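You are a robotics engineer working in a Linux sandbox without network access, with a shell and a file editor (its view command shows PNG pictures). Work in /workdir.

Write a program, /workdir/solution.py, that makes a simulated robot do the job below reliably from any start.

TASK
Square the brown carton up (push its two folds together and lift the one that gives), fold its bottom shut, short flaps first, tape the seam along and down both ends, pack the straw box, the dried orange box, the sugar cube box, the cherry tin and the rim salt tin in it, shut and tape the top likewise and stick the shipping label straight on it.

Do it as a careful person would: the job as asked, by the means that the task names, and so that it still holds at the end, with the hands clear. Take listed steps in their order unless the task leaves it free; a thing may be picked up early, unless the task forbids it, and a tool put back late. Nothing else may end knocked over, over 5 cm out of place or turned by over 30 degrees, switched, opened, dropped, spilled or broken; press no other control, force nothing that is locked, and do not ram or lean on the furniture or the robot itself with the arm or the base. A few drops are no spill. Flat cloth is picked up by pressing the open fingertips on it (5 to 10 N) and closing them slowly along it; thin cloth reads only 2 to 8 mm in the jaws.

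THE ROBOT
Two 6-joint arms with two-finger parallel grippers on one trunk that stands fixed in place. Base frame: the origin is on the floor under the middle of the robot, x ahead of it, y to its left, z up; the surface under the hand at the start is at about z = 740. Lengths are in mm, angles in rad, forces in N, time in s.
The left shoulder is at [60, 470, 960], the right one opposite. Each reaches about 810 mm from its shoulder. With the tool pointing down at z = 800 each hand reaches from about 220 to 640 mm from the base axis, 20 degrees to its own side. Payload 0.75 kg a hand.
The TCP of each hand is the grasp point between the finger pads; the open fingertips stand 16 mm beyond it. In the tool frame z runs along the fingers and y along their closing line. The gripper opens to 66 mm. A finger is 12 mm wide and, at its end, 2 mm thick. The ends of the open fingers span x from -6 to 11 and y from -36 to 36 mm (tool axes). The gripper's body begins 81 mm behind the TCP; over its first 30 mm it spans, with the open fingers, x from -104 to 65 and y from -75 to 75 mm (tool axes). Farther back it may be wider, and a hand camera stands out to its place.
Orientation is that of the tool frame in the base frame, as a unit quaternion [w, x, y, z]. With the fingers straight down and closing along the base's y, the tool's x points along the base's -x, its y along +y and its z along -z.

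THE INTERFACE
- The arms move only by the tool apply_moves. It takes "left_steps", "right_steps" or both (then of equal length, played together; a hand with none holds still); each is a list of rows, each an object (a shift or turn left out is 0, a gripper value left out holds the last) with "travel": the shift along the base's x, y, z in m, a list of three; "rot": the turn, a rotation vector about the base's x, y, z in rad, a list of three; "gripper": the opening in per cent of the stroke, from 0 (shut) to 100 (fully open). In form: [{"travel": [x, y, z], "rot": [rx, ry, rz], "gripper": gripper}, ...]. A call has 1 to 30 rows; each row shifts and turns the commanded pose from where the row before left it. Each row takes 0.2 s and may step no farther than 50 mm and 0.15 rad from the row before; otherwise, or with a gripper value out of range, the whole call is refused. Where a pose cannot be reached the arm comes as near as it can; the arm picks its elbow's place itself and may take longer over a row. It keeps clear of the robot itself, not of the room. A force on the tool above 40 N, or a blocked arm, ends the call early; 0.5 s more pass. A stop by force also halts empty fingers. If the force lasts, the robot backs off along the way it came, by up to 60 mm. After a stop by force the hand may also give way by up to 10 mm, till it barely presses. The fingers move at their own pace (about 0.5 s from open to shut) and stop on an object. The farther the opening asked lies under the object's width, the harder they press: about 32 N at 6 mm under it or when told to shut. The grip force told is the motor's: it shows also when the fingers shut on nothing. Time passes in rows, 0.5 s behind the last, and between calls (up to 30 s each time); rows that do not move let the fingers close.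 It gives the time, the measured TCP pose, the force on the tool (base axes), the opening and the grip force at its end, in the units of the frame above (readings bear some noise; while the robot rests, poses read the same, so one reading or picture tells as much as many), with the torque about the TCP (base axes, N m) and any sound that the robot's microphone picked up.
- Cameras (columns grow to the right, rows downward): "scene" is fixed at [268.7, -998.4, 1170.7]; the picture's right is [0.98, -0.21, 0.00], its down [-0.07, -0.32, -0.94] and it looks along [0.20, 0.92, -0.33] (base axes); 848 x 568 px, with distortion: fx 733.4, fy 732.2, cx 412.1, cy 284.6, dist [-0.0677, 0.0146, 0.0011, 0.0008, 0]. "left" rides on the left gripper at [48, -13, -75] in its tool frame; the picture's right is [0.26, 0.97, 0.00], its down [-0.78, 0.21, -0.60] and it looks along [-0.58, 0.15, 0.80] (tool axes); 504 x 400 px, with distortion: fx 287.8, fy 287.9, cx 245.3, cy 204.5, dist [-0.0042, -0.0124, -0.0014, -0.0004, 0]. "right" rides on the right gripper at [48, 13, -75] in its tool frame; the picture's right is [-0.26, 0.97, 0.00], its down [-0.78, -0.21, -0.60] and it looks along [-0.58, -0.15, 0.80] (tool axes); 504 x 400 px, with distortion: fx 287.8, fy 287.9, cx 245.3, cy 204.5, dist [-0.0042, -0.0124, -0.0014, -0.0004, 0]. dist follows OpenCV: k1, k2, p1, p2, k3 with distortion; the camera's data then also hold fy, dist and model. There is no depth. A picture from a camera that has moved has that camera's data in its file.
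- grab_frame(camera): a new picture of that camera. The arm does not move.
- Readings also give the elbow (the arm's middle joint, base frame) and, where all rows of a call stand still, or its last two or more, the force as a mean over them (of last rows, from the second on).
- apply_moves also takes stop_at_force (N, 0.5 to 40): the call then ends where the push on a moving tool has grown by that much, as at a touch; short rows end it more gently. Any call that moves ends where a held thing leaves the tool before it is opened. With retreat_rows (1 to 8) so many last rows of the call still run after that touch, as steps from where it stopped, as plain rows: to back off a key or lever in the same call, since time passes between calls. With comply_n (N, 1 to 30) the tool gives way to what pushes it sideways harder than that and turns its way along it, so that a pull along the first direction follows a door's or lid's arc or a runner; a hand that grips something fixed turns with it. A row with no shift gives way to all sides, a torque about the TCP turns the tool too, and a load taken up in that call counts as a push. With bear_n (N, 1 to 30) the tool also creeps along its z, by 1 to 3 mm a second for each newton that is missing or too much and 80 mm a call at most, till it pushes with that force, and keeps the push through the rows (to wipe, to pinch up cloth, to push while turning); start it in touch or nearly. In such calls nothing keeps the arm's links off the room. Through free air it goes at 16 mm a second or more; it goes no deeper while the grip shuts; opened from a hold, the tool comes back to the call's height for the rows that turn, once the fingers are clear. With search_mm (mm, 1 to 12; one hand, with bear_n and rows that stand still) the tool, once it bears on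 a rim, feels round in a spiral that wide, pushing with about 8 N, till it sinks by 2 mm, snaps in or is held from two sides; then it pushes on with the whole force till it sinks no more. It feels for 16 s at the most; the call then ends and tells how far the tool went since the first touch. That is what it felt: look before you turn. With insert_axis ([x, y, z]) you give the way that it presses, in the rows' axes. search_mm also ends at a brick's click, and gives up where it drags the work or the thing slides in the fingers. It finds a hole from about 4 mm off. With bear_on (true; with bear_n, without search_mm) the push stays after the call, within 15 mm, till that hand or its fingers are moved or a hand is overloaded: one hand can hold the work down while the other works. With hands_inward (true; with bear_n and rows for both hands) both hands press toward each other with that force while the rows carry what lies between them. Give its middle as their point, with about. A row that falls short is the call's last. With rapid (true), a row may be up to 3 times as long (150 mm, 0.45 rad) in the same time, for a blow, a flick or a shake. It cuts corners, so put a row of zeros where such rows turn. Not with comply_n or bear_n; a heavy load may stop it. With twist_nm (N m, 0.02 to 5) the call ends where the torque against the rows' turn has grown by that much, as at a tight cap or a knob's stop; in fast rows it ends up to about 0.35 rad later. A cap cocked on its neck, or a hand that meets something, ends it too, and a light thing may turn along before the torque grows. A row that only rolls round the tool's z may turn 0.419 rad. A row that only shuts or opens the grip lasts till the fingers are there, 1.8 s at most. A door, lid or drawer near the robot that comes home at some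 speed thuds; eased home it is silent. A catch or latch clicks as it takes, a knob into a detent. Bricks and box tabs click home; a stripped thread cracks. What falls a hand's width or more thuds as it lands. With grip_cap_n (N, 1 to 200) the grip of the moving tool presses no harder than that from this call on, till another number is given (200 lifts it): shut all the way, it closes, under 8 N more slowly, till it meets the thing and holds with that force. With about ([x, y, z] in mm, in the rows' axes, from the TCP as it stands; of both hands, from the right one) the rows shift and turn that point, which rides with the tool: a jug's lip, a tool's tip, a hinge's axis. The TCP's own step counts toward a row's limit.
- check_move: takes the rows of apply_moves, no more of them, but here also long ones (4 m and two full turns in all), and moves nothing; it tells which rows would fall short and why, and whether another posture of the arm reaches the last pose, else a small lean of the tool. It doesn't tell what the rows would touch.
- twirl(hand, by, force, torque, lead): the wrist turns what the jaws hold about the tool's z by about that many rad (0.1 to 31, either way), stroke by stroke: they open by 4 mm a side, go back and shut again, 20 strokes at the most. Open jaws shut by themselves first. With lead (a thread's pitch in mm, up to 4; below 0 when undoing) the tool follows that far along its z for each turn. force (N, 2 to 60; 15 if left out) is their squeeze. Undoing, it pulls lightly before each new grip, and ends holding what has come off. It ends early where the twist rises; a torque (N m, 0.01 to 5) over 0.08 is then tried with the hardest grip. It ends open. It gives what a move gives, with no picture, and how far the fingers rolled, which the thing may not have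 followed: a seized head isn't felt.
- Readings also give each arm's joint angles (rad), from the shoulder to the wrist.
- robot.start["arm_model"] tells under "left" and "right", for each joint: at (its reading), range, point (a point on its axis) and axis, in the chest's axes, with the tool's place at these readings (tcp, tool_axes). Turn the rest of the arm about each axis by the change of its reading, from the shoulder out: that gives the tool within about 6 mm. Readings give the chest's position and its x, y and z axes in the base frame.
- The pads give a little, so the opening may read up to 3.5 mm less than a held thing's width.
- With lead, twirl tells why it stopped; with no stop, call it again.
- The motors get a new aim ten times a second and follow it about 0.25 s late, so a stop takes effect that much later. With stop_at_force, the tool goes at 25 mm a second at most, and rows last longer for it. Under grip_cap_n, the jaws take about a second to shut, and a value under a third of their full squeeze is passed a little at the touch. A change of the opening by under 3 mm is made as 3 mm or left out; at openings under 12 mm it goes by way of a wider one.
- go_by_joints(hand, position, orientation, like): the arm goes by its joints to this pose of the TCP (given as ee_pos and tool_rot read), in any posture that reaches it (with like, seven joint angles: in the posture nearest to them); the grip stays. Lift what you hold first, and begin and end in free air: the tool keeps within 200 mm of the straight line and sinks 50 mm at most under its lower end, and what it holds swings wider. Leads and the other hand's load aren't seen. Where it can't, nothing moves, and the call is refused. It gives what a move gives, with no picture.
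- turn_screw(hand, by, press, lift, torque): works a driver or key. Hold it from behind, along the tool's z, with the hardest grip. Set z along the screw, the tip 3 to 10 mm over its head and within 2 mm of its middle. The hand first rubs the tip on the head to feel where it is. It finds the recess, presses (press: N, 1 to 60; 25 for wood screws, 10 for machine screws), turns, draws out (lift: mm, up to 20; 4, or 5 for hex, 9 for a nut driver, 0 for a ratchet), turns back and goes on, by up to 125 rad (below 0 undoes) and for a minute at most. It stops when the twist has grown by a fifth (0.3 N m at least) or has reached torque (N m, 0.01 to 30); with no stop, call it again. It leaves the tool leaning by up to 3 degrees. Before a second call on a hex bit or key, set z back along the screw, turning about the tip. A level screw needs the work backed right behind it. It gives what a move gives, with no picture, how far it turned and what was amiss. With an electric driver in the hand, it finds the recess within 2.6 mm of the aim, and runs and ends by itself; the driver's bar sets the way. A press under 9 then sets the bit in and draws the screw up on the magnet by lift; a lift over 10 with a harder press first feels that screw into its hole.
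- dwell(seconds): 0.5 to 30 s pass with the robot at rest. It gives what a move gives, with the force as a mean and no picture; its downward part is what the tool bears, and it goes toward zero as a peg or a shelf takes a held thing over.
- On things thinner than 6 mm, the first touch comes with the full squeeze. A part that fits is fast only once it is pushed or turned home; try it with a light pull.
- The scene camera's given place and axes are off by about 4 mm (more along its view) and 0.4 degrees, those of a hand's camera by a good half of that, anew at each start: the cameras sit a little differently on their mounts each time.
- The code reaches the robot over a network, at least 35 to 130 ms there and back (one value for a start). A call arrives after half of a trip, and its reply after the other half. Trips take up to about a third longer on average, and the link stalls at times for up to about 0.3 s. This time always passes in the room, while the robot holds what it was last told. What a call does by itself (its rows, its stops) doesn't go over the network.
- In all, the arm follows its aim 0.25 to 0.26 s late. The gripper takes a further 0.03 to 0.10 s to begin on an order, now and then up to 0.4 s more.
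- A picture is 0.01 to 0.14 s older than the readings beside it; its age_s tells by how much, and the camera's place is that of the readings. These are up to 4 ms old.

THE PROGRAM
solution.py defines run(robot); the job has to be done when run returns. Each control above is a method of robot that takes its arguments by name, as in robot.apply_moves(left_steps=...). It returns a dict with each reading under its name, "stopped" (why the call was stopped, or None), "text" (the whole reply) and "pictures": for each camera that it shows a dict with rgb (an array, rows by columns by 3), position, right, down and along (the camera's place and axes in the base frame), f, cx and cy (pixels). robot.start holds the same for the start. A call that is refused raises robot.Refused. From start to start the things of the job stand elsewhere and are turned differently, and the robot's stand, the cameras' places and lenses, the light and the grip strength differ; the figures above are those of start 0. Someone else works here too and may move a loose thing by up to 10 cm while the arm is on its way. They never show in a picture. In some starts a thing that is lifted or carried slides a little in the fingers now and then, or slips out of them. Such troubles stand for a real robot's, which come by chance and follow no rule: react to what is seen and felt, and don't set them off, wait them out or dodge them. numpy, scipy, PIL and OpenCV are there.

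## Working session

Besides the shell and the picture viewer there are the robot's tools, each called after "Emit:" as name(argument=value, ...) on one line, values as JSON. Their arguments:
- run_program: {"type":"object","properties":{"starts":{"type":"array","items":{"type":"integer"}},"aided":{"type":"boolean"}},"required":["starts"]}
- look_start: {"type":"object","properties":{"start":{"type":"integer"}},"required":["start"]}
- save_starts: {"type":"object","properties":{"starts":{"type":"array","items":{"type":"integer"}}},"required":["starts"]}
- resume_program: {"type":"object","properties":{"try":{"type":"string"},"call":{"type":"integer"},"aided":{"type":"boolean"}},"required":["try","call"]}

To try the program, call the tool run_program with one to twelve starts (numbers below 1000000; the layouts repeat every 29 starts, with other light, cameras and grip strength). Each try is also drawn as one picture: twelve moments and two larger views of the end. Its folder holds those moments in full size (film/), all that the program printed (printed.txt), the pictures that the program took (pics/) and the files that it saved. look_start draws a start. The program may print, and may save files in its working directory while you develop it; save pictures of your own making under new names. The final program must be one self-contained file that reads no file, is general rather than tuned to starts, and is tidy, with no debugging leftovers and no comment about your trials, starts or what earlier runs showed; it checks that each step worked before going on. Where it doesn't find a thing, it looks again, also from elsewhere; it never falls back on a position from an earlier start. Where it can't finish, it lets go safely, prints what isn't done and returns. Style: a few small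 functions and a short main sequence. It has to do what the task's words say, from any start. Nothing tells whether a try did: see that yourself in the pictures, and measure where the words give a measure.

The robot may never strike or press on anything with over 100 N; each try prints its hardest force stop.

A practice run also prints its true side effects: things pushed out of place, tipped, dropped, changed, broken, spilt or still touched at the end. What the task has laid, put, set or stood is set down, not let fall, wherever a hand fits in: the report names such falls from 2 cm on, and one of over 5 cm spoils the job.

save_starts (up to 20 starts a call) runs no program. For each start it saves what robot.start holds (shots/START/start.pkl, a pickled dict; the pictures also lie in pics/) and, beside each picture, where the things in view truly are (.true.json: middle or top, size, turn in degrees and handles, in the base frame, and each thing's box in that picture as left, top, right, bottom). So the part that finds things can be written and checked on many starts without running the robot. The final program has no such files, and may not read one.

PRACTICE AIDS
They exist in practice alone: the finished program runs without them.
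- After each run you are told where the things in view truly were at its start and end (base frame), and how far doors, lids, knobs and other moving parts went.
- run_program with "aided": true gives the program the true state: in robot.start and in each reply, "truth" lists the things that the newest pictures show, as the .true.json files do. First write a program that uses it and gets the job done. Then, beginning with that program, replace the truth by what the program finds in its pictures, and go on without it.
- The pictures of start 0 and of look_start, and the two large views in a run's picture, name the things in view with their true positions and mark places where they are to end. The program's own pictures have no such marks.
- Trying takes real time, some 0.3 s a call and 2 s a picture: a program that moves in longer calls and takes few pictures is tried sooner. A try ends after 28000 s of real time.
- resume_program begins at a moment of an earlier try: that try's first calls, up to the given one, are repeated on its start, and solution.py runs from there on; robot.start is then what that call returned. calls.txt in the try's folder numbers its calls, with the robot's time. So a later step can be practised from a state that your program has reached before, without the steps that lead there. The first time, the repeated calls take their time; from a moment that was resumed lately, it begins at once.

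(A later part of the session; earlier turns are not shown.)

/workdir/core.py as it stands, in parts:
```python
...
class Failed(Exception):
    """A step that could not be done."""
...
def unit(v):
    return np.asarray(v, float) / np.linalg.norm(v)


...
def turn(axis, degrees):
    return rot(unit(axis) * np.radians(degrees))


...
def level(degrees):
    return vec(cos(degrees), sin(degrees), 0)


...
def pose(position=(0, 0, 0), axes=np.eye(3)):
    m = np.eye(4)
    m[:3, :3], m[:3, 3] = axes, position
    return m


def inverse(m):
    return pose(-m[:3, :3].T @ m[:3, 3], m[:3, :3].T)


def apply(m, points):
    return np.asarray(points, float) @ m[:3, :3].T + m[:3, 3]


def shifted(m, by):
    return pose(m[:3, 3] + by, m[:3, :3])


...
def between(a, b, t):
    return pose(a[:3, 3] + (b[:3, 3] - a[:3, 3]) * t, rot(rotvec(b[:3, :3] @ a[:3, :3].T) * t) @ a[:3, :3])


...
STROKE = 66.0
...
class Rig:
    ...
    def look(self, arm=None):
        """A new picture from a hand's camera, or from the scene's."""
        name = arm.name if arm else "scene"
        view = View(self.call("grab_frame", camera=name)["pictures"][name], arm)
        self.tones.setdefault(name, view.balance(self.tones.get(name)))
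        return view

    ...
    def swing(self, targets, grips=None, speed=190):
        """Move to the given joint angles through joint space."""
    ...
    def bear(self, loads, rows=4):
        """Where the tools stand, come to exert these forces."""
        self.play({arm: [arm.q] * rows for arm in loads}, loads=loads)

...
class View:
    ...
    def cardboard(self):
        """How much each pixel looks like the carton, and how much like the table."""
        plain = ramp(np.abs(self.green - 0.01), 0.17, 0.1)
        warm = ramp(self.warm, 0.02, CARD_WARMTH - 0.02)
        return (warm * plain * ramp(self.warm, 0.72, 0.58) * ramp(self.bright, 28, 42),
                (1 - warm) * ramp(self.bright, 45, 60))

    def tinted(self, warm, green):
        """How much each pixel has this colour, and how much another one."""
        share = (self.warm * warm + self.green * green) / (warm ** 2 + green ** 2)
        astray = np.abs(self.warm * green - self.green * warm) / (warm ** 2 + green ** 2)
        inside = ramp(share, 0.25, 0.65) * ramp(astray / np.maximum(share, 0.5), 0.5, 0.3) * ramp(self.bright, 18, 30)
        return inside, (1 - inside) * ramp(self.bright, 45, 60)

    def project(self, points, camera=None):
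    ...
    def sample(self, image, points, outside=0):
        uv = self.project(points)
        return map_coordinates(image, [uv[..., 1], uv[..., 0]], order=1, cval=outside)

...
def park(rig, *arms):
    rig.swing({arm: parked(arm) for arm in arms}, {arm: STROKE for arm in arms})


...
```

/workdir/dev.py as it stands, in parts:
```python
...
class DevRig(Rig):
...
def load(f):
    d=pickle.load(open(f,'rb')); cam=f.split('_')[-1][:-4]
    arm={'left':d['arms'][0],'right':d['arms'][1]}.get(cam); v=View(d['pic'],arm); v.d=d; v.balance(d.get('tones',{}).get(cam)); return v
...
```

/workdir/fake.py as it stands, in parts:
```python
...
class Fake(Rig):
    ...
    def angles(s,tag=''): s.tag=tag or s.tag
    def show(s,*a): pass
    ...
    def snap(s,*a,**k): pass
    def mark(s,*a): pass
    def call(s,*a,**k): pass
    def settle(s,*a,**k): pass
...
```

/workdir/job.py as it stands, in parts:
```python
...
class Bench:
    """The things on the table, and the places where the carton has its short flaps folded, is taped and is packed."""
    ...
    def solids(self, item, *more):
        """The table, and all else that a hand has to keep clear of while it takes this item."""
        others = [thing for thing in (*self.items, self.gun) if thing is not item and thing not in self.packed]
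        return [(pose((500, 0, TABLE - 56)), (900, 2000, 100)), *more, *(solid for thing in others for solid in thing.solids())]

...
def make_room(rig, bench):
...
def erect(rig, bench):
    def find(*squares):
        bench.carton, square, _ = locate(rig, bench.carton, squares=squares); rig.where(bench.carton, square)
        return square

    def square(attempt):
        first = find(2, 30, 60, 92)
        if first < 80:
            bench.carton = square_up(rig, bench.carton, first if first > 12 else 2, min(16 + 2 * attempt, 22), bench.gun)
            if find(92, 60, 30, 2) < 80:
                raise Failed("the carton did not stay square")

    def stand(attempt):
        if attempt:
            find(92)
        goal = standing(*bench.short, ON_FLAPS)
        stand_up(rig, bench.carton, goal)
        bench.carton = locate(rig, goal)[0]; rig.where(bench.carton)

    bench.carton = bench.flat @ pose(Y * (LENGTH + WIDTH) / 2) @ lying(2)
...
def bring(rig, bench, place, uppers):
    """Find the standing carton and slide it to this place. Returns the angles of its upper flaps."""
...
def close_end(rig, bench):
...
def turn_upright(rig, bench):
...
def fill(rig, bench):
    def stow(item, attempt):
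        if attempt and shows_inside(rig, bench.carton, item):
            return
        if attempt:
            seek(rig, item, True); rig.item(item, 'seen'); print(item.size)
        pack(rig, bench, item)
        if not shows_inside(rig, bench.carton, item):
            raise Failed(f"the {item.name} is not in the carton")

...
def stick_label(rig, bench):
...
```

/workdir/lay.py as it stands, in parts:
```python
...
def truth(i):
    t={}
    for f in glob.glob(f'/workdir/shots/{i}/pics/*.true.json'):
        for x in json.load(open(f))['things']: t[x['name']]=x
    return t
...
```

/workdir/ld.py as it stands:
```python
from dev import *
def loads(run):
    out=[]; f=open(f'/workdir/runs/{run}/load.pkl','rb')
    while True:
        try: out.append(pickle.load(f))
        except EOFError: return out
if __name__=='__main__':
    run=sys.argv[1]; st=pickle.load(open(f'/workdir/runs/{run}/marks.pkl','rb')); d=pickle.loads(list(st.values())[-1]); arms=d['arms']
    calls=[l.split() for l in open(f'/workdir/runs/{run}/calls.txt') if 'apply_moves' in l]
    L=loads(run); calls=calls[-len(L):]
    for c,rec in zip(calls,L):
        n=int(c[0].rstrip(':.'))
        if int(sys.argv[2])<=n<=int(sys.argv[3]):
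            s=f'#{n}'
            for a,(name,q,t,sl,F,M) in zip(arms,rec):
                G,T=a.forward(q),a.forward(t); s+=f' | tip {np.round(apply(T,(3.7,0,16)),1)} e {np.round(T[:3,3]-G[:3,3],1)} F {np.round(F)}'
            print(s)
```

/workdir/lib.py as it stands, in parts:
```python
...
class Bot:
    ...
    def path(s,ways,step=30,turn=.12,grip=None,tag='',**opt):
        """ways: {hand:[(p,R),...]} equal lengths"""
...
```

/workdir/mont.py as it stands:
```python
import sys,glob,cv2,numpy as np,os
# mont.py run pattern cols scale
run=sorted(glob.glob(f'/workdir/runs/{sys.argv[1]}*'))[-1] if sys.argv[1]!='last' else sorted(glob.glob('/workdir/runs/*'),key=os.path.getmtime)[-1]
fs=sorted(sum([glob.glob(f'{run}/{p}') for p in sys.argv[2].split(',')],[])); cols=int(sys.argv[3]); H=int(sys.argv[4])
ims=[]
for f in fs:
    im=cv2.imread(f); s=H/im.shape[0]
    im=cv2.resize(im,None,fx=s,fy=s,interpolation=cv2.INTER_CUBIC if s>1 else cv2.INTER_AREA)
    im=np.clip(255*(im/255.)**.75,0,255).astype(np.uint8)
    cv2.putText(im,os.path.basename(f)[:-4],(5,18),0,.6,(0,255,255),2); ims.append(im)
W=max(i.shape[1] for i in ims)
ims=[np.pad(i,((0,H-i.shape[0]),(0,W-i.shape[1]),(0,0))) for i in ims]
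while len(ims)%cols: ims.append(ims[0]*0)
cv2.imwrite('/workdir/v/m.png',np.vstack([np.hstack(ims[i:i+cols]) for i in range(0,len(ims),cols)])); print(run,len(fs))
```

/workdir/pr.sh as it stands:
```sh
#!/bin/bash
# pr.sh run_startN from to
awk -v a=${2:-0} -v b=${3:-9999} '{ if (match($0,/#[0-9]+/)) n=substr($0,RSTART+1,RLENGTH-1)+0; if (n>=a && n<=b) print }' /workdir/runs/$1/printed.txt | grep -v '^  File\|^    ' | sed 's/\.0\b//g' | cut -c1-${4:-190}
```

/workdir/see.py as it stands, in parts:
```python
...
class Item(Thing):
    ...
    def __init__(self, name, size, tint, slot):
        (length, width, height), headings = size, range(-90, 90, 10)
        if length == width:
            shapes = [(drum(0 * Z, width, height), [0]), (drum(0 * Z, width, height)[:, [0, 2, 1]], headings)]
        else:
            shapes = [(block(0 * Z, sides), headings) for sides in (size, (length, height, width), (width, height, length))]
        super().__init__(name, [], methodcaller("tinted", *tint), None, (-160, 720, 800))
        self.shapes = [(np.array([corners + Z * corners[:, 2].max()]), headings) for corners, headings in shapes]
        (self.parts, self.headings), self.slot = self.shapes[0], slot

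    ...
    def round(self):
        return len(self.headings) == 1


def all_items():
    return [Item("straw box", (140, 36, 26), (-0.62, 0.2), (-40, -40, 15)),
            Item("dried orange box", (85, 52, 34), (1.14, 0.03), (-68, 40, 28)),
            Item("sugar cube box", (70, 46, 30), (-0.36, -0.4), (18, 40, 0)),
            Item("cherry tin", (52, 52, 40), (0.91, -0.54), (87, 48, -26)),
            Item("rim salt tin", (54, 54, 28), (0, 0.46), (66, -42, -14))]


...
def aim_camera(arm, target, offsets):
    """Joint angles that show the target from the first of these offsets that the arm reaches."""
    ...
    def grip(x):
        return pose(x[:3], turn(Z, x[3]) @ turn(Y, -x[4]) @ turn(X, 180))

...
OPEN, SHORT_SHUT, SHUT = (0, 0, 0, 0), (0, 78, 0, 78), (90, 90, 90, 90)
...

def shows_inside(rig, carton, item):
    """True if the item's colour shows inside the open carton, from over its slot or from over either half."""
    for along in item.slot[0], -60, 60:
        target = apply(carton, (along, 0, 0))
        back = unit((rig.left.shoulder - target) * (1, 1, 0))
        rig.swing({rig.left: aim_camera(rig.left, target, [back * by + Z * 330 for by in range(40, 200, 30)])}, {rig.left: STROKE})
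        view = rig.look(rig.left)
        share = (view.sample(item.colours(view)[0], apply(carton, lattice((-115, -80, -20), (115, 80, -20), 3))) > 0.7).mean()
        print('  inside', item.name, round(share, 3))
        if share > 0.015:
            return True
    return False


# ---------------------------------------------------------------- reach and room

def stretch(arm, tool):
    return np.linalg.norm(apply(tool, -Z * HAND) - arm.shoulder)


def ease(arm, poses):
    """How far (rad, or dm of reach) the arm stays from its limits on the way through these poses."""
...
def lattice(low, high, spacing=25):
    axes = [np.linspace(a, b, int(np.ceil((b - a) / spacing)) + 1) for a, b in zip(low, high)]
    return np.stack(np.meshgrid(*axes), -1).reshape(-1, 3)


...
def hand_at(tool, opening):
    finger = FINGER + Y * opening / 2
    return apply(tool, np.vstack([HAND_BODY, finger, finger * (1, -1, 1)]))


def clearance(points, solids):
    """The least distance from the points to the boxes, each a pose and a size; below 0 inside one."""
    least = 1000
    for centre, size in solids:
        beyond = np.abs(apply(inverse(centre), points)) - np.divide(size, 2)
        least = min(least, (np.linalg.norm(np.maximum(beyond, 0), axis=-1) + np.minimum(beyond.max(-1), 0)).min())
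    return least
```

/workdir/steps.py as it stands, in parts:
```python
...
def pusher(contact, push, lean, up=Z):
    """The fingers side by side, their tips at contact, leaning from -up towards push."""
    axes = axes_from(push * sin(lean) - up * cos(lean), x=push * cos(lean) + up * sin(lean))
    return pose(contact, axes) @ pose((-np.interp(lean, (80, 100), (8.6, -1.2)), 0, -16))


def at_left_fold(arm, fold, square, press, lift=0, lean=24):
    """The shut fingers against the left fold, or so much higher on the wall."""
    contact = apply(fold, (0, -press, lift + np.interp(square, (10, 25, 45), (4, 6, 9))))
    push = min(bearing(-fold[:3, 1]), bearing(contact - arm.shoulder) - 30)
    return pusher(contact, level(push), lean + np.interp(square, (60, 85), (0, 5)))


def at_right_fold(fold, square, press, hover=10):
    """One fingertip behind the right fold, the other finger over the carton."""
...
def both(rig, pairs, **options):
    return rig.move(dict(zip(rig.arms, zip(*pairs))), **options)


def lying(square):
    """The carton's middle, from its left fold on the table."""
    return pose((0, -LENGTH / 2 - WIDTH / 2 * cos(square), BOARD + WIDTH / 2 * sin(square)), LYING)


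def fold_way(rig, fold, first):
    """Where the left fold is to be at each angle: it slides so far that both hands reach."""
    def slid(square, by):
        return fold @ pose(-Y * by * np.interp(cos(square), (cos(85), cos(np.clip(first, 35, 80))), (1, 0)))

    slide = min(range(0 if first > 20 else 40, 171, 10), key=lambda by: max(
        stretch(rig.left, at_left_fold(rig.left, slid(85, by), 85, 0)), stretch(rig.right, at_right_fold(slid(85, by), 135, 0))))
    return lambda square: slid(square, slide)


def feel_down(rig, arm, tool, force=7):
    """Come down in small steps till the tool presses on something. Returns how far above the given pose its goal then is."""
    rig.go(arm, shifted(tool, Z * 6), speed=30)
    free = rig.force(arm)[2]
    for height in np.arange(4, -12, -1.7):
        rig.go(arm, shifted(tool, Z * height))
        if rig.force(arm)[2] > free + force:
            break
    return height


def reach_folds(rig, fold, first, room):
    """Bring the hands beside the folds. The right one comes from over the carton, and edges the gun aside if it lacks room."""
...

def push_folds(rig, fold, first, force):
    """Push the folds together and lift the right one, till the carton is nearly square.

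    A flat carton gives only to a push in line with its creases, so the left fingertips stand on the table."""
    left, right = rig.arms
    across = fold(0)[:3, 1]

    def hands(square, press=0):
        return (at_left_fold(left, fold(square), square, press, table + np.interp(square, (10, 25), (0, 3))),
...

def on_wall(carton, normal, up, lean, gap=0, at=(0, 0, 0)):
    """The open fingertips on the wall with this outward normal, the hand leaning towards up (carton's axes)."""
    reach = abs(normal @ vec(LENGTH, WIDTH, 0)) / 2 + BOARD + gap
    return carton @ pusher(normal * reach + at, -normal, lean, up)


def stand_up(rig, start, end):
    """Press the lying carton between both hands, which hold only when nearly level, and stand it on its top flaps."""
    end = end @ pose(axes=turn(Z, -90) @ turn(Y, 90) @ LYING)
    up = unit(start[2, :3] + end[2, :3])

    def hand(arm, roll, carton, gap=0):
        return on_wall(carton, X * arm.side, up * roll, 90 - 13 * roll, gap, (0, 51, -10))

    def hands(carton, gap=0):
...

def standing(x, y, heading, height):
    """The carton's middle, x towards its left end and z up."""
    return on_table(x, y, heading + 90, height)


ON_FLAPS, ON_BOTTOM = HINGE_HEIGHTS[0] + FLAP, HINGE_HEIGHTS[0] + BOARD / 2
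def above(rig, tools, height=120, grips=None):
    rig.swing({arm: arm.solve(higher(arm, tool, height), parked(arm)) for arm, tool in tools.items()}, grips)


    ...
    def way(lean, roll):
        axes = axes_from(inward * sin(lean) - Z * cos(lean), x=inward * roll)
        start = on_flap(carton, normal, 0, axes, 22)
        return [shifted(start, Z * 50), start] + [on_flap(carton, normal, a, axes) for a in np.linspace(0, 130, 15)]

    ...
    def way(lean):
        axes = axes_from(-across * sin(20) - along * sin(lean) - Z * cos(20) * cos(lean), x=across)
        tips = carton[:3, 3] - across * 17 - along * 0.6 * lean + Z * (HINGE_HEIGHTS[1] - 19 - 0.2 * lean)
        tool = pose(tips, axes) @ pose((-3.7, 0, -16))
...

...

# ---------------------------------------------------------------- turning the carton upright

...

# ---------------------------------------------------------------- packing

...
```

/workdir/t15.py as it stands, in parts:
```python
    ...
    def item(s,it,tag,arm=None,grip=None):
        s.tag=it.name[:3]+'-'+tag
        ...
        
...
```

View /workdir/v/m.png

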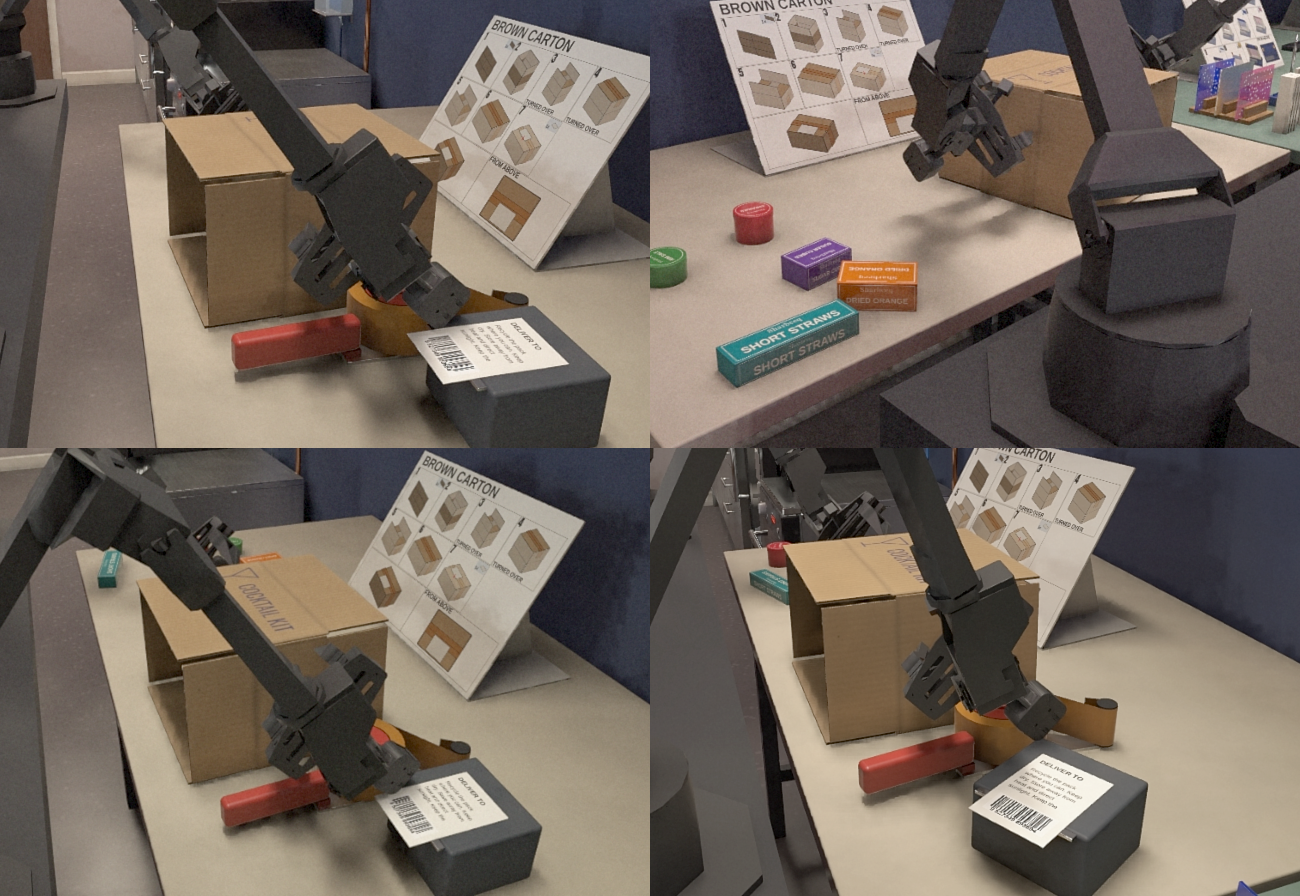

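```bash
cd /workdir; grep -n "def at_right_fold" -A10 steps_085.py; grep -n "range(110, 136" -B5 -A5 steps_085.py; python3 ld.py 091_start0 135 140; python3 ld.py 091_start11 124 133; grep -n "stood" runs/090_start11/printed.txt; ./pr.sh 090_start11 153 167 130 | tail -9; python3 ld.py 090_start11 160 164
```

```text
19:def at_right_fold(fold, square, press, hover=10):
20-    """One finger behind the right fold; the other is higher, and comes over the carton as that opens."""
21-    tilt, swivel = np.interp(square, (25, 45, 85, 120), (20, 30, 30, 22)), np.interp(square, (45, 85), (-90, -35))
22-    below = STROKE * sin(tilt) - BOARD - hover
23-    corner = vec(0, -LENGTH - WIDTH * cos(square) - BOARD * sin(square), BOARD + WIDTH * sin(square))
24-    tip = corner + vec(0, press + below * min(cos(square) / sin(square), np.interp(square, (45, 65), (-0.2, 0.2))), -below)
25-    axes = turn(Z, swivel) @ turn(X, tilt) @ turn(Y, np.interp(square, (85, 120), (5, -20))) @ turn(X, 180)
26-    return fold @ pose(tip, axes) @ pose((1.2, -STROKE / 2, -16))
27-
28-
29-def both(rig, pairs, **options):
#135 | tip [465.8  70.1 784.9] e [ 1.9  3.3 -5.4] F [ 9. -4. -8.] | tip [ 492.1 -124.5  926.2] e [ 6.4  9.6 34.6] F [-7. -3. 20.]
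#136 | tip [463.7 195.9 888.4] e [-0.  -0.9 -1.9] F [10. -3. -4.] | tip [ 491.8 -123.3  926.5] e [ 6.2 10.8 34.8] F [-5. -1. 19.]
#137 | tip [463.2 197.  888.7] e [-0.5  0.2 -1.7] F [ 8. -3. -4.] | tip [496.1 -78.8 882.4] e [10.6  0.7 32.2] F [-10. -14.  21.]
#139 | tip [462.7 197.8 891.1] e [-1.   1.1  0.8] F [ 4. -2. -4.] | tip [ 487.8 -174.4  903.1] e [2.9 1.6 4.8] F [9. 6. 0.]
#140 | tip [462.7 197.8 891.6] e [-1.   1.   1.2] F [ 4. -1. -2.] | tip [ 485.4 -184.2  959.8] e [ 0.7 -0.1 -1.4] F [-1.  1. -6.]
#124 | tip [345.7  28.  875.9] e [ 1.6 -0.  -0.2] F [-5.  7.  4.] | tip [ 464.8 -211.1  874.2] e [-0.5  1.4 -2. ] F [ 3. -0.  2.]
#125 | tip [343.3  26.8 874.8] e [-0.7 -1.2 -1.2] F [ 4. -6. -8.] | tip [ 464.8 -213.1  875.1] e [-0.5 -0.6 -1.1] F [11.  2. -6.]
#126 | tip [344.5  27.7 877. ] e [ 0.5 -0.3  0.8] F [ 3. -7. -6.] | tip [ 465.8 -213.9  876.6] e [ 0.4 -1.4  0.5] F [-3.  1. -4.]
#127 | tip [349.5  20.6 877.4] e [0.9 1.5 1.1] F [-5. 10.  5.] | tip [ 460.1 -205.3  876.1] e [-0.7 -1.7 -0. ] F [12. -1. -6.]
#128 | tip [350.3  19.1 877.2] e [1.8 0.  1. ] F [-14.  24.   5.] | tip [ 461.2 -206.7  876.1] e [ 0.3 -3.2 -0. ] F [ 14. -16.  -4.]
#129 | tip [350.6  20.4 964.5] e [ 2.   1.2 -3.1] F [-8. 15. -9.] | tip [ 460.7 -205.9  965.9] e [-0.1 -2.3 -1.8] F [  5. -13.  -5.]
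#130 | tip [443.8  87.6 931.6] e [-7.  -9.5  4.9] F [-10.   6.   4.] | tip [ 457.4 -142.4  927.9] e [-6.3  9.6  1.2] F [12. -0. -6.]
#131 | tip [446.   87.7 887.6] e [-4.9 -9.4  5.8] F [-9.  5.  4.] | tip [ 456.2 -139.2  884.1] e [-7.4 12.9  2.4] F [-9. -4.  4.]
#132 | tip [453.6  96.3 884. ] e [ 2.5 -0.7  2.3] F [-6.  1.  3.] | tip [ 464.4 -149.3  881.3] e [ 0.4  2.7 -0.4] F [-2.  0.  2.]
#133 | tip [ 449.   137.3 1052.9] e [ 0.   0.3 -0.8] F [-2. -0. -6.] | tip [ 465.9 -192.  1053. ] e [-0.2  0.  -0.6] F [-1.  1. -5.]
70:== mark stood at call 167
== mark square at call 154
#156 above =
#160 near =
#162 grip front [421, -84, 742] -70 0 in [379, -99, 829] -70 lw=90.6 rw=90.6
#163 lifted front [417, -81, 830] -69 1 in [376, -96, 917] -69 lw=88.6 rw=88.6
#164 turned front [322, -40, 920] -85 90 in [408, -33, 964] -85 lw=87.4 rw=87.4
#165 down front [323, -39, 878] -86 90 in [409, -33, 922] -86 lw=87.6 rw=87.5
#167 free front [324, -38, 876] -86 90 in [411, -32, 921] -86 lw=87.5 rw=87.5
== mark stood at call 167
#160 | tip [362.2  47.9 875.9] e [ 0.2 -0.  -0.1] F [ 5. -6. -7.] | tip [ 461.6 -202.2  875.6] e [ 0.   0.3 -0.3] F [-2. -1. -5.]
#161 | tip [365.6  39.6 876.9] e [-0.2  1.1  0.8] F [-6. 11.  6.] | tip [ 459.  -195.2  876.6] e [ 1.2 -2.   0.6] F [11. -2. -6.]
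#162 | tip [366.7  38.1 877.5] e [ 0.9 -0.5  1.4] F [-12.  24.   6.] | tip [ 459.1 -196.4  876.1] e [ 1.2 -3.3  0.2] F [ 14. -16.  -5.]
#163 | tip [364.9  37.5 964.6] e [-0.7 -1.1 -2.9] F [-10.  19.  -8.] | tip [ 460.1 -195.8  965.7] e [ 2.1 -2.7 -1.9] F [  5. -15.  -5.]
#164 | tip [450.1  97.4 928.2] e [-0.8  0.4  1.6] F [-11.  17.   3.] | tip [ 466.2 -155.8  923.6] e [ 2.  -3.7 -3. ] F [  2. -14.   1.]
```

```bash
cd /workdir; cat > t18.py <<'E'
from fake import *
from job import *
import pickle
print(truth(24).get('label feeder'))
for run in '091_start11','090_start11','091_start12':
    st=pickle.load(open(f'runs/{run}/marks.pkl','rb')); d=pickle.loads(st['square']); b=d['mem']['bench']
    g=Fake(11); g.left,g.right=g.arms=d['arms']
    for a in g.arms: a.w=66
    def play(tracks,*a,**k):
        for arm,t in tracks.items():
            t=np.array([arm.q]+list(t)); arm.q=arm.read=t[-1]
            if g.tag=='lifted': print(run,arm.name,len(t),np.round(t[::len(t)//4,3:],2).tolist(),'max step',np.abs(np.diff(t,axis=0)).max(0)[3:], 'offs',np.degrees(arm.offset))
    g.play=play
    stand_up(g,b.carton,standing(*b.short,ON_FLAPS))
E
python3 t18.py; ./pr.sh 091_start24 105 121 150 | tail -8; sed -n 128,134p runs/091_start11/calls.txt | cut -c1-160
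```

```text
None
091_start11 left 28 [[0.16, -0.72, -0.9], [-0.57, -0.55, 0.02], [-1.21, -0.73, 0.87], [-1.45, -1.03, 1.35]] max step [0.12 0.04 0.15] offs [-0.92 -0.19  0.57  0.78  0.61 -0.42]
091_start11 right 28 [[1.35, 1.61, 0.15], [1.38, 1.58, 0.55], [1.42, 1.54, 0.94], [1.45, 1.49, 1.32]] max step [0.01 0.01 0.06] offs [ 0.97 -0.18  0.3  -0.28 -1.46  0.71]
090_start11 left 28 [[-0.17, -0.73, -0.69], [-0.8, -0.64, 0.17], [-1.27, -0.81, 0.88], [-1.46, -1.06, 1.34]] max step [0.1  0.04 0.13] offs [-0.92 -0.15  0.51  0.79  0.64 -0.35]
090_start11 right 28 [[1.41, 1.52, 0.12], [1.42, 1.5, 0.53], [1.44, 1.48, 0.93], [1.45, 1.46, 1.32]] max step [0.   0.   0.06] offs [ 0.97 -0.18  0.31 -0.28 -1.46  0.66]
091_start12 left 28 [[1.8, 0.9, 0.22], [1.73, 0.99, 0.63], [1.68, 1.08, 1.0], [1.65, 1.18, 1.35]] max step [0.01 0.01 0.06] offs [-2.15 -0.52  0.12  4.67  1.98  1.06]
091_start12 right 28 [[1.63, 1.32, -0.13], [1.53, 1.27, 0.41], [1.46, 1.3, 0.9], [1.44, 1.37, 1.33]] max step [0.01 0.01 0.08] offs [-0.6  -0.    0.05  1.36 -0.34  3.49]
#109  l p[354 258 757] e[-1.6  3.7 -5. ] er[ 0.3  0.5 -0.3] F[  6  11 -10] w0 q[0.4 0.4 2.2 1.  0.4 1.2]
#109  r p[ 401 -126  864] e[ 7.3 -3.4  9.7] er[ 0.2 -1.9  0.7] F[  8 -12   6] w66 q[ 0.7  0.4  1.9  0.5  0.5 -2.2]
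apart 7.5
#110 45 front [398, 104, 743] -87 1 in [353, 101, 830] -87 lw=39.5 rw=39.4
#111 85 front [406, -47, 745] -87 2 in [362, -51, 832] -87 lw=87.8 rw=87.8
  #112 >> ['stopped in row 3 (right hand): the force on the tool passed its limit at 40 N (the readings are from after the stop); the commanded pose i
Trying again, as a move was cut short (stopped in row 3 (right hand): the force on the tool passed its limit at 40 N (the readings are from after the 
  locate 0.92 []
128 245.6 s apply_moves
129 247.5 s apply_moves
130 253.6 s apply_moves
131 255.2 s apply_moves
132 256.6 s apply_moves
133 259.3 s apply_moves
134 260.2 s apply_moves
```

```bash
cd /workdir; for f in core see steps job; do cp $f.py ${f}_091.py; done; python3 - <<'E'
s=open('steps.py').read()
def sub(a,b,new):
    global s
    i=s.index(a); j=s.index(b,i); s=s[:i]+new+s[j:]
sub("def stand_up(rig","def standing(",'''def roll_over(rig, hands, path, inward):
    """Press the carton between both hands, which hold only when nearly level, and take it through the air along the path.

    The right hand's open fingertips roll it, and the left one's shut tips are the pivot."""
    start, end, raised = path[0], path[-1], [shifted(at, Z * (TABLE + 180 - at[2, 3])) for at in path]

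    def squeeze(at, force):
        return {arm: at[:3, :3] @ inward * arm.side * force for arm in rig.arms}

    above(rig, dict(zip(rig.arms, hands(start, 22))), 150, {rig.left: 0, rig.right: STROKE}); rig.angles('above')
    both(rig, [hands(start, 22), hands(start, 10)])
    rig.settle(*rig.arms); rig.angles('near')
    both(rig, [hands(start)], speed=30)
    rig.bear(squeeze(start, 13)); rig.angles('grip')
    both(rig, [hands(raised[0])], speed=80); rig.angles('lifted'); rig.show()
    for half in np.array_split(raised[1:], 2):
        both(rig, map(hands, half), loads=squeeze(half[-1], 13)); rig.angles('turned')
    both(rig, [hands(shifted(end, -Z * 2))], speed=50); rig.angles('down'); rig.show()
    rig.bear(squeeze(end, 0))
    both(rig, [hands(end, 25), hands(shifted(end, Z * 170), 40)]); rig.angles('free')


def pivot(point):
    return pusher(point, level(-90), 105, -Z)


def stand_up(rig, start, end):
    """Take the lying carton high up by its short walls, and stand it on its top flaps."""
    end = end @ pose(axes=turn(Z, -90) @ turn(Y, 90) @ LYING)
    up, at = unit(start[2, :3] + end[2, :3]), vec(0, 51, -10)

    def hands(carton, gap=0):
        return pivot(apply(carton, at + X * (LENGTH / 2 + BOARD + gap))), on_wall(carton, -X, up, 77, gap, at)

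    roll_over(rig, hands, [between(start, end, share) for share in np.linspace(0, 1, 11)], -X)


def flip(rig, start, end):
    """Take the taped carton by its long walls, and turn it end over end."""
    first, last, up = start @ pose(-Z * 26), end @ pose(Z * 26), turn(Y, -30) @ Z

    def hands(grip, gap=0):
        return (pivot(apply(grip, -Y * (WIDTH / 2 + BOARD + gap) - turn(Y, -30) @ X * 20)),
                on_wall(grip, Y, up, 90 - 13 * grip[2, :3] @ up, gap))

    roll_over(rig, hands, [between(first, last, share) @ pose(axes=turn(Y, 180 * share)) for share in np.linspace(0, 1, 13)], Y)


''')
sub("# ---------------------------------------------------------------- turning the carton upright","# ---------------------------------------------------------------- packing","")
sub("def at_right_fold(","    corner = vec",'''def at_right_fold(fold, square, press, hover=10, deepest=40):
    """One fingertip behind the right fold, the other finger over the carton."""
    tilt = np.interp(square, (15, 45, 85, 120), (20, 30, 30, 22))
    below = min(STROKE * sin(tilt) - BOARD - hover, np.interp(square, (6, 60), (2.5, 40)), deepest)
''')
sub("def fold_way(","def feel_down",'''def fold_way(rig, fold, first):
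    """Where the left fold is to be at each angle: it slides just so far that both hands reach."""
    def slid(square, by):
        return fold @ pose(-Y * by * np.interp(cos(square), (cos(85), cos(np.clip(first, 35, 80))), (1, 0)))

    slide = min(range(0, 171, 10), key=lambda by: max(stretch(rig.left, at_left_fold(rig.left, slid(85, by), 85, 0)),
                                                      stretch(rig.right, at_right_fold(slid(85, by), 135, 0)), 560))
    return lambda square: slid(square, slide)


''')
sub("def push_folds(","def on_wall(",'''def break_open(rig, fold, force):
    """Push the flat carton's folds together, lift the right one till the creases have given, and let it sink back.

    It gives only to a push in line with its creases, so the left fingertips stand on the table.
    The right fingertip lodges in the fold's notch, and comes free only when the carton rests."""
    left, right = rig.arms
    across = fold(0)[:3, 1]

    def hands(square, press=0):
        return (at_left_fold(left, fold(square), square, press, table + np.interp(square, (10, 25), (0, 3))),
                at_right_fold(fold(square), square, press, deepest=12))

    def squeeze(force):
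        return {left: -across * 0.9 * force, right: across * force}

    table = feel_down(rig, left, at_left_fold(left, fold(0), 2, 0))
    both(rig, [hands(2)], speed=40); rig.angles(f'down {table}')
    rig.bear(squeeze(force), 5)
    both(rig, map(hands, (6, 10)), speed=25)
    both(rig, map(hands, (15, 20, 25)), speed=50, loads=squeeze(0.7 * force)); rig.angles('25')
    both(rig, map(hands, (30, 35)), speed=70, loads=squeeze(10)); rig.angles('35'); rig.show(); print('apart', across @ (left.tool - left.goal - right.tool + right.goal)[:3, 3])
    if abs(across @ (left.tool - left.goal - right.tool + right.goal)[:3, 3]) > 15:
        both(rig, map(hands, (25, 10, 4)), speed=70, loads=squeeze(0))
        raise Failed("the carton's folds did not give")
    both(rig, [hands(40, 2), hands(45, 3)], speed=70, loads=squeeze(0))
    both(rig, [hands(square, 3) for square in range(50, 86, 5)], speed=70); rig.angles('85'); rig.show('', right)
    rig.call("dwell", seconds=2)
    rig.go(right, *(at_right_fold(fold(85), square, -2, deepest=9) for square in range(80, 39, -5)), speed=70); rig.angles('back')
    both(rig, [(at_left_fold(left, fold(85), 45, -8, 6), at_right_fold(fold(85), 42, -12, 40))], speed=50)


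def overbend(rig, fold, first):
    """Push the half open carton so far past square that it springs back to it."""
    left, right = rig.arms
    end = fold(85)
    both(rig, [(at_left_fold(left, fold(a), a, 3 * (a > first)), at_right_fold(fold(a), a, 3 * (a > first)))
               for a in np.linspace(first, 85, 9)], speed=70); rig.angles('85'); rig.show('', right)
    rig.go(right, at_right_fold(end, 85, 2, -7), speed=40)
    rig.go(left, at_left_fold(left, end, 85, -7, 4), at_left_fold(left, end, 85, 0, 45, 44), speed=60)
    both(rig, [(at_left_fold(left, end, a, 50 * cos(a) - 2, 45, 44), at_right_fold(end, a, 3, -7))
               for a in range(90, 106, 5)], speed=50); rig.angles('105')
    rig.go(left, shifted(left.goal, end[:3, 1] * 130 + Z * 100))
    rig.go(right, *(at_right_fold(end, a, 0, -7) for a in range(110, 136, 5)), speed=70); rig.angles('135'); rig.show('', right)
    rig.call("dwell", seconds=11)
    rig.go(right, *(at_right_fold(end, a, -2, -3) for a in range(130, 89, -5)), speed=70)
    rig.go(right, at_right_fold(end, 90, -10, 60), speed=40)


def open_further(rig, carton, first, force, gun):
    """Take the carton from flat to half open, or from there to square. Returns where it should then be."""
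    left, right = rig.arms

    def room(fold):
        return clearance(hand_at(at_right_fold(fold(0), first, -12), STROKE), gun.solids())

    def merit(fold):
        return min(0.2, (room(fold) + 5) / 75, ease(right, [at_right_fold(fold(a), a, 0) for a in (first, 45, 85, 135)]),
                   ease(left, [at_left_fold(left, fold(a), a, 0) for a in (first, 45, 85)]))

    fold = carton @ inverse(lying(first))
    ways = {along: fold_way(rig, fold @ pose((along, 5, TABLE - fold[2, 3])), first) for along in (0, -15, 15, -30)}
    along, fold = max(ways.items(), key=lambda way: merit(way[1]))
    reach_folds(rig, fold(0), first, room(fold))
    if first < 20:
        break_open(rig, fold, force)
    else:
        overbend(rig, fold, first)
    above(rig, {arm: arm.goal for arm in rig.arms}, 60)
    return fold(85) @ pose(-X * along) @ lying(42 if first < 20 else 90)


''')
open('steps.py','w').write(s)
s=open('job.py').read()
sub("    def square(attempt):","    def stand(attempt)",'''    def square(attempt):
        angle = find(2, 40, 65, 92)
        for _ in range(3):
            if angle < 80:
                bench.carton = open_further(rig, bench.carton, angle if angle > 12 else 2, min(16 + 2 * attempt, 22), bench.gun)
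                angle = find(42, 65, 2) if angle < 20 else find(92, 65, 40)
        if angle < 80:
            raise Failed("the carton did not stay square")

''')
open('job.py','w').write(s)
E
OMP_NUM_THREADS=1 OPENBLAS_NUM_THREADS=1 python3 t15.py | grep -v l-box; ls runs/091_start12/p_*left.png | tail -18 | head -6
```

```text
   r-platform/roll_over@above 5:2 24:2 
   l-jointstep/pick_up@dri-gripped 6:2 
   r-handle/reach_folds@after-locate-after-cleared 6:6 21:-10 
   r-label/roll_over@grip 9:5 
   l-leaflet/pick_up@rim-seen 10:0 
   l-leaflet/pick_up@sug-gripped 11:-2 
   r-roll/reach_folds@after-locate-after-cleared 11:-19 
   r-roll/break_open@after-locate-after-cleared 11:-15 
   l-cherry tin/overbend@85 14:5 
   r-leaflet/pick_up@sug-seen 19:-2 
   r-handle/break_open@after-locate-after-cleared 21:-8 
   l-leaflet/pick_up@sug-seen 22:4 27:2 
   r-roll/roll_over@down 24:-13 
   l-reach/pick_up@che-left 26:5 
   l-range/pick_up@rim-seen 26:5 
runs/091_start12/p_512_left.png
runs/091_start12/p_514_left.png
runs/091_start12/p_516_left.png
runs/091_start12/p_518_left.png
runs/091_start12/p_520_left.png
runs/091_start12/p_529_left.png
```

```bash
cd /workdir; ./pr.sh 091_start12 180 300 170 | grep -v "^#[0-9]* \(above\|near\)" | cut -c1-175 | tail -62
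```

```text
#183 wedged front [364, -142, 876] -31 90 in [409, -68, 921] -31 kT=1 lB=98 lw=87.7 rB=101 rw=87.7
#186 drag front [363, -142, 878] -31 90 in [407, -68, 922] -31 kB=37 lB=100 lw=87.7 rB=104 rw=87.7
#188 first shut front [357, -142, 876] -33 90 in [404, -69, 921] -33 kB=90 fT=4 lB=90 lw=87.7 rB=90
#192 helping front [357, -143, 876] -33 90 in [404, -70, 921] -33 kB=90 lB=90 lw=87.7 rB=90 rw=87.7
#197 aside =
#206 drag front [353, -149, 876] -33 90 in [400, -76, 920] -33 kB=90 fB=41 lB=90 lw=87.7 rB=90 rw=87.7
#207 second shut front [357, -143, 876] -33 90 in [403, -70, 921] -33 kB=90 fB=88 lB=90 lw=87.7 rB=90 rw=87.7
#209 left off front [357, -143, 876] -33 90 in [404, -70, 921] -33 kB=90 fB=88 lB=90 lw=87.7 rB=90 rw=87.7
#212 clamped front [358, -141, 876] -33 90 in [405, -68, 921] -33 kB=90 fB=90 lB=90 lw=87.7 rB=90 rw=87.7
#212  l p[365 -35 936] e[-1.   0.1  3.9] er[-1.   0.6  0.4] F[ 0  0 22] w0 q[0.8 0.5 1.7 1.6 0.7 1.1]
#214 off front [358, -141, 876] -33 90 in [405, -68, 921] -33 kB=90 fB=90 lB=90 lw=87.7 rB=90
== mark long at call 214
  locate 0.73 [np.float64(0.74), np.float64(0.73), np.float64(0.53)]
#218 located [409.6 -69.6 877. ] 57.3 sq 92 [92. 91. 92. 90.] m 0.73 | #218  =
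#220 tape g seen true [543, -404, 769] -7 tilt 0 STALE est [ 543.8 -403.8   -7. ] score 0.88 m 0.99
#227 gripped gun [543, -403, 769] -8 0 740 grip at [-49.7 -16.2  -3.3] beta 12.1 w 23.5 F 13.3 e [-0.  0. -1.] [-0.19  0.53 -2.64] 
#229 tight gun [575, -417, 836] -15 29 736 grip at [-55.8 -16.7  -6.7] beta 40.5 w 21.6 F 32.2 e [-1.  0. -1.] [-0.13  0.82 -2.75] 
#230 lifted gun [566, -414, 941] -15 55 798 grip at [-53.9 -16.4  -7.4] beta 41.1 w 21.6 F 32.1 e [2. 1. 1.] [ 0.06  1.79 -2.86] 
#232 hanging gun [410, -435, 1027] 99 91 872 grip at [-53.9 -20.4  -5.5] beta 41.5 w 21.6 F 32.1 e [ 0. -3.  1.] [ 0.86  1.25 -1.58] 
in hand (array([-53.08, -15.52,  -5.06,   0.38,  41.04]), np.float64(0.41847826086956524))
== mark gun at call 233
#235 to [-152   55   10] beta 42 roller -157 48 across -1 psi 10 F 6 -8 e [1. 2. 5.] #235  =
#239 to [-136   55   10] beta 41 roller -139 56 across 1 psi 10 F -8 -2 e [ 0. -2. -2.] #239  =
#240 to [-136   55   10] beta 42 roller -142 57 across -2 psi 14 F -10 -2 e [10. -4. -4.] #240  =
  #241 >> ['heard: rip']
#241 to [-136    8   12] beta 42 roller -139 9 across -4 psi 15 F -6 -9 e [10. -4. -4.] #241  =
#242 to [-108  -15   16] beta 42 roller -112 -15 across -2 psi 16 F -5 1 e [ 1. -2. -2.] #242  =
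  #243 >> ['heard: rip']
#243 to [-108  -12   16] beta 42 roller -113 -10 across -1 psi 17 F -4 7 e [ 1.  1. -3.] #243  =
  #244 >> ['heard: rip']
#244 to [-60 -12  20] beta 41 roller -70 -10 across 4 psi 21 F -2 7 e [-1.  1. -4.] #244  =
  #250 >> ['heard: rip, rip, rip, rip']
#250 to [110 -12  52] beta 41 roller 100 -11 across 4 psi 54 F -8 -2 e [-2.  0. -8.] #250  front [359, -140, 876] -33 90 in [405, -67, 921] -33 kB=90 fB=90 lB=90 lw=87.7 
#251 to [137  16  55] beta 42 roller 137 11 across 1 psi 54 F 1 0 e [3. 3. 3.] #251  =
  #252 >> ['heard: rip']
#252 to [136  16  55] beta 42 roller 132 19 across 1 psi 52 F 9 -0 e [-6.  1. -0.] #252  =
  #253 >> ['heard: rip']
#253 to [136  68  55] beta 41 roller 131 69 across 4 psi 52 F 7 1 e [-8.  1.  4.] #253  =
#254 to [156 -35  38] beta 42 roller 159 -36 across 3 psi 36 F -0 -10 e [1. 2. 2.] #254  =
  #255 >> ['heard: snap']
rips 9 True
#259 back gun [561, -416, 944] -16 56 799 grip at [-55.4 -16.2  -8.1] beta 43 w 21.6 F 31.9 e [-3. -0.  6.] [ 0.05  1.78 -2.87] 
#260 nose down gun [577, -419, 838] -15 30 735 grip at [-56.8 -16.3  -8. ] beta 43.2 w 21.6 F 32.2 e [ 1. -0.  3.] [-0.13  0.82 -2.75] 
#262 lying gun [546, -410, 769] -15 0 739 grip at [-53.2 -16.8  -1. ] beta 12.9 w 21.8 F 13.9 e [-2. -0. -0.] [-0.21  0.53 -2.63] 
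#264 let go gun [546, -410, 769] -15 0 740 grip at [-53.6 -14.5 143. ] beta 12.2 w 45.8 F 0 e [-1.  1.  0.] [-0.12  0.93 -2.73] 
  locate 0.74 [np.float64(0.74), np.float64(0.59), np.float64(0.6)]
#269 located [410.  -69.6 877. ] 57.4 sq 91.7 [86. 85. 85. 85.] m 0.74 | #269  front [359, -140, 876] -33 90 in [405, -67, 921] -33 kB=90 fB=90 fT=2 lB=90 lw=87.7 rB=90 r
== mark taped at call 269
#276 grip front [360, -138, 877] -33 90 in [407, -65, 921] -33 kB=90 fB=90 fT=1 lB=90 rB=90 rw=87.7
#277 lifted front [363, -139, 948] -31 93 in [409, -63, 988] -31 kB=90 fB=90 lB=90 rB=90 rw=87.7
#278 half front [352, -89, 921] 73 92 in [344, 8, 917] 73 kB=90 fB=90 lB=90 rB=90 rw=87.7
#279 turned front [400, -60, 886] 174 88 in [410, 27, 844] 174 kB=90 fB=90 lB=90 rB=90 rw=87.8
#280 down front [403, -59, 792] 174 90 in [411, 28, 748] 174 kB=90 fB=90 lB=90 rB=90 rw=87.8
#282 free front [403, -59, 792] 174 90 in [412, 28, 748] 174 kB=90 fB=90 lw=87.8 rw=87.8
== mark flipped at call 282
  locate 0.88 []
  locate 0.88 []
#288 located [410.   27.1 792.8] 84.2 sq 87 [ 2.  2.  3. -0.] m 0.88 | #288  front [403, -59, 792] 174 90 in [412, 28, 748] 174 kB=90 fB=90 rw=87.8
== mark upright at call 289
#292 straw  seen true [364, 278, 753] 119 tilt 0  est [359.2 278.4 -60.3] score 0.82 m 1.05
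#298 straw  gripped true [363, 278, 753] 119 tilt 0  w 35 e [-0.1  2.2 -0.7] F [-2.  0.  5.] held [359.1 280.7 752.3]
#300 straw  lifted true [363, 276, 975] 119 tilt 0  w 34.1 e [-1.2  0.3 -2.5] F [ 1.  0. -7.] held [357.9 278.6 975.5]
```

```bash
cd /workdir; python3 mont.py 091_start12 'p_378_left.png,p_380_left.png,p_405_left.png,p_407_left.png,p_409_left.png,p_357_left.png' 3 330; python3 - <<'E'
from dev import *
from see import *
v=load('runs/091_start12/p_405_left.pkl')
p=v.project([(351,74,775)])[0].round().astype(int); print(p)
for d in(-12,-6,0,6,12): print(v.rgb[p[1],p[0]+d],v.warm[p[1],p[0]+d],v.green[p[1],p[0]+d],v.bright[p[1],p[0]+d])
E
```

```text
/workdir/runs/091_start12 6
[267 181]
[100 124  91] -0.19865331053733826 0.24487875634804368 129.16225
[145 154 124] -0.150791734457016 0.12549399072304368 155.21906
[143 155 126] -0.17504844069480896 0.1371698253788054 159.24786
[131 146 116] -0.17633160948753357 0.1546850078739226 150.5058
[147 154 127] -0.16874131560325623 0.11324118310585618 156.37341
```

View /workdir/v/m.png

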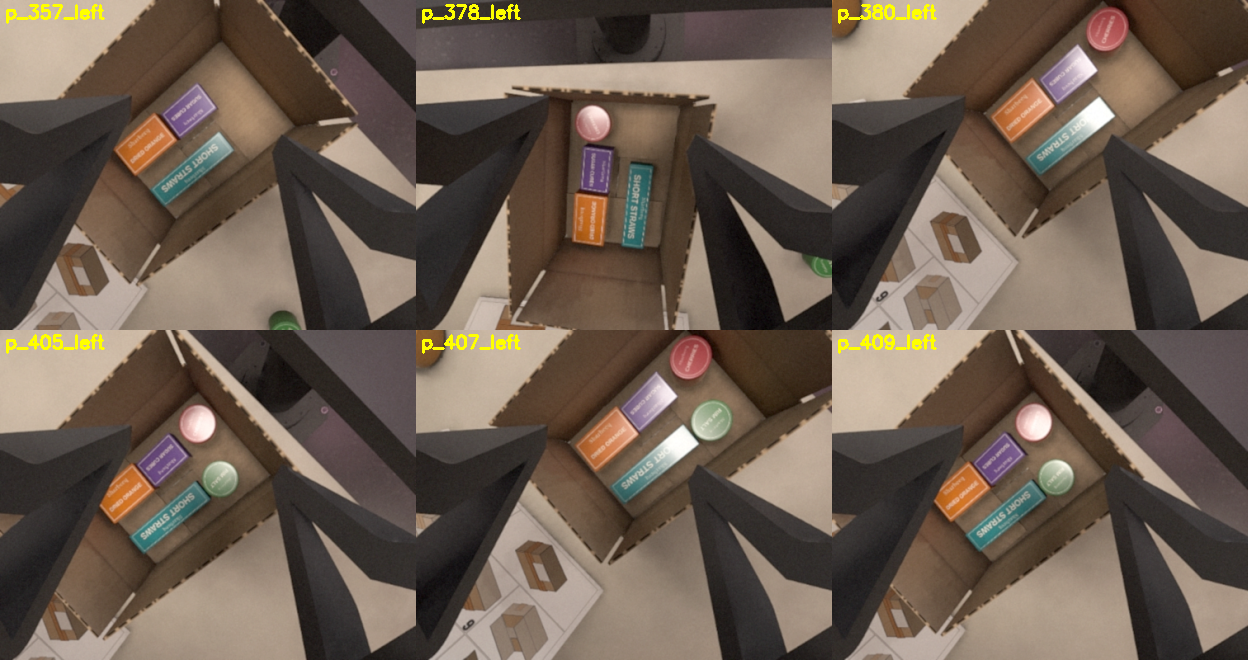

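```bash
cd /workdir; cat > t19.py <<'E'
from dev import *
from job import *
import glob,re
run=sys.argv[1]
b=pickle.loads(pickle.load(open(f'runs/{run}/marks.pkl','rb'))['upright'])['mem']['bench']; C=b.carton
P=apply(C,lattice((-115,-80,-20),(115,80,-20),3))
for f in sorted(glob.glob(f'runs/{run}/p_*left.pkl')):
    v=load(f); n=int(f.split('p_')[1][:3])
    if n<int(sys.argv[2]) or n>int(sys.argv[3]) or np.linalg.norm(v.pose[:2,3]-C[:2,3])>190 or v.pose[2,3]<1100: continue
    row=[]
    for it in all_items():
        tint=np.array(it.colours.args)
        row.append('/'.join(f'{(v.sample(v.tinted(*t)[0],P)>0.9).mean():.3f}' for t in (tint*1.15,0.4*tint+(-0.12,0))))
    print(n,*row)
E
python3 t19.py 091_start12 289 410
```

```text
Traceback (most recent call last):
  File "/workdir/t19.py", line 12, in <module>
    tint=np.array(it.colours.args)
                  ^^^^^^^^^^^^^^^
AttributeError: 'operator.methodcaller' object has no attribute 'args'
```

```bash
cd /workdir; sed -i 's/np.array(it.colours.args)/np.array(it.colours.__reduce__()[1][1:])/' t19.py; python3 t19.py 091_start12 289 410
```

```text
313 0.059/0.132 0.002/0.827 0.000/0.000 0.000/0.000 0.000/0.000
332 0.043/0.131 0.043/0.813 0.000/0.000 0.000/0.000 0.000/0.000
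357 0.088/0.132 0.090/0.691 0.064/0.079 0.000/0.000 0.000/0.000
378 0.109/0.135 0.100/0.628 0.073/0.076 0.000/0.026 0.000/0.000
380 0.050/0.132 0.051/0.624 0.019/0.072 0.019/0.062 0.000/0.000
405 0.113/0.134 0.083/0.518 0.076/0.076 0.000/0.011 0.000/0.031
407 0.046/0.133 0.045/0.558 0.020/0.075 0.020/0.061 0.000/0.027
409 0.113/0.135 0.085/0.532 0.077/0.076 0.000/0.008 0.000/0.029
```

```bash
cd /workdir; python3 - <<'E'
s=open('see.py').read()
s=s.replace("(self.parts, self.headings), self.slot = self.shapes[0], slot","(self.parts, self.headings), self.tint, self.slot = self.shapes[0], np.array(tint), slot")
i=s.index("def shows_inside"); j=s.index("# ---------------------------------------------------------------- reach and room")
s=s[:i]+'''def shows_inside(rig, carton, item):
    """True if the item's colour shows in the open carton. Paled by glare it counts too, unless it then looks like cardboard."""
    tints = [1.15 * item.tint] + [0.4 * item.tint - (0.12, 0)] * int(abs(item.tint[1]) > 0.1)
    floor = apply(carton, lattice((-115, -80, -20), (115, 80, -20), 3))
    for along in item.slot[0], -60, 60:
        target = apply(carton, (along, 0, 0))
        back = unit((rig.left.shoulder - target) * (1, 1, 0))
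        rig.swing({rig.left: aim_camera(rig.left, target, [back * by + Z * 330 for by in range(40, 200, 30)])}, {rig.left: STROKE})
        view = rig.look(rig.left)
        share = max((view.sample(view.tinted(*tint)[0], floor) > 0.9).mean() for tint in tints)
        print('  inside', item.name, round(share, 3))
        if share > 0.01:
            return True
    return False


'''+s[j:]
open('see.py','w').write(s)
s=open('job.py').read()
s=s.replace('''        if attempt and shows_inside(rig, bench.carton, item):
            return
        if attempt:
''','''        if attempt:
            bring(rig, bench, bench.packing, [OPEN])
            park(rig, rig.right)
            if shows_inside(rig, bench.carton, item):
                return
''')
open('job.py','w').write(s)
E
sed -i 's/np.array(it.colours.__reduce__()\[1\]\[1:\])/it.tint/' t19.py
cat > solution.py <<'E'
import sys; sys.path.insert(0,'/workdir')
from gun import *
from job import *
def run(robot):
    g=DevRig(robot)
    try:
        b=g.mem['bench']=Bench(g); g.mark('bench'); make_room(g,b); erect(g,b); close_end(g,b); turn_upright(g,b); fill(g,b); close_end(g,b); stick_label(g,b)
        park(g,*g.arms); print('DONE')
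    except Failed as e:
        print('FAILED',e); g.snap()
    print('\n'*3000)
E
```

```text
(no output)
```

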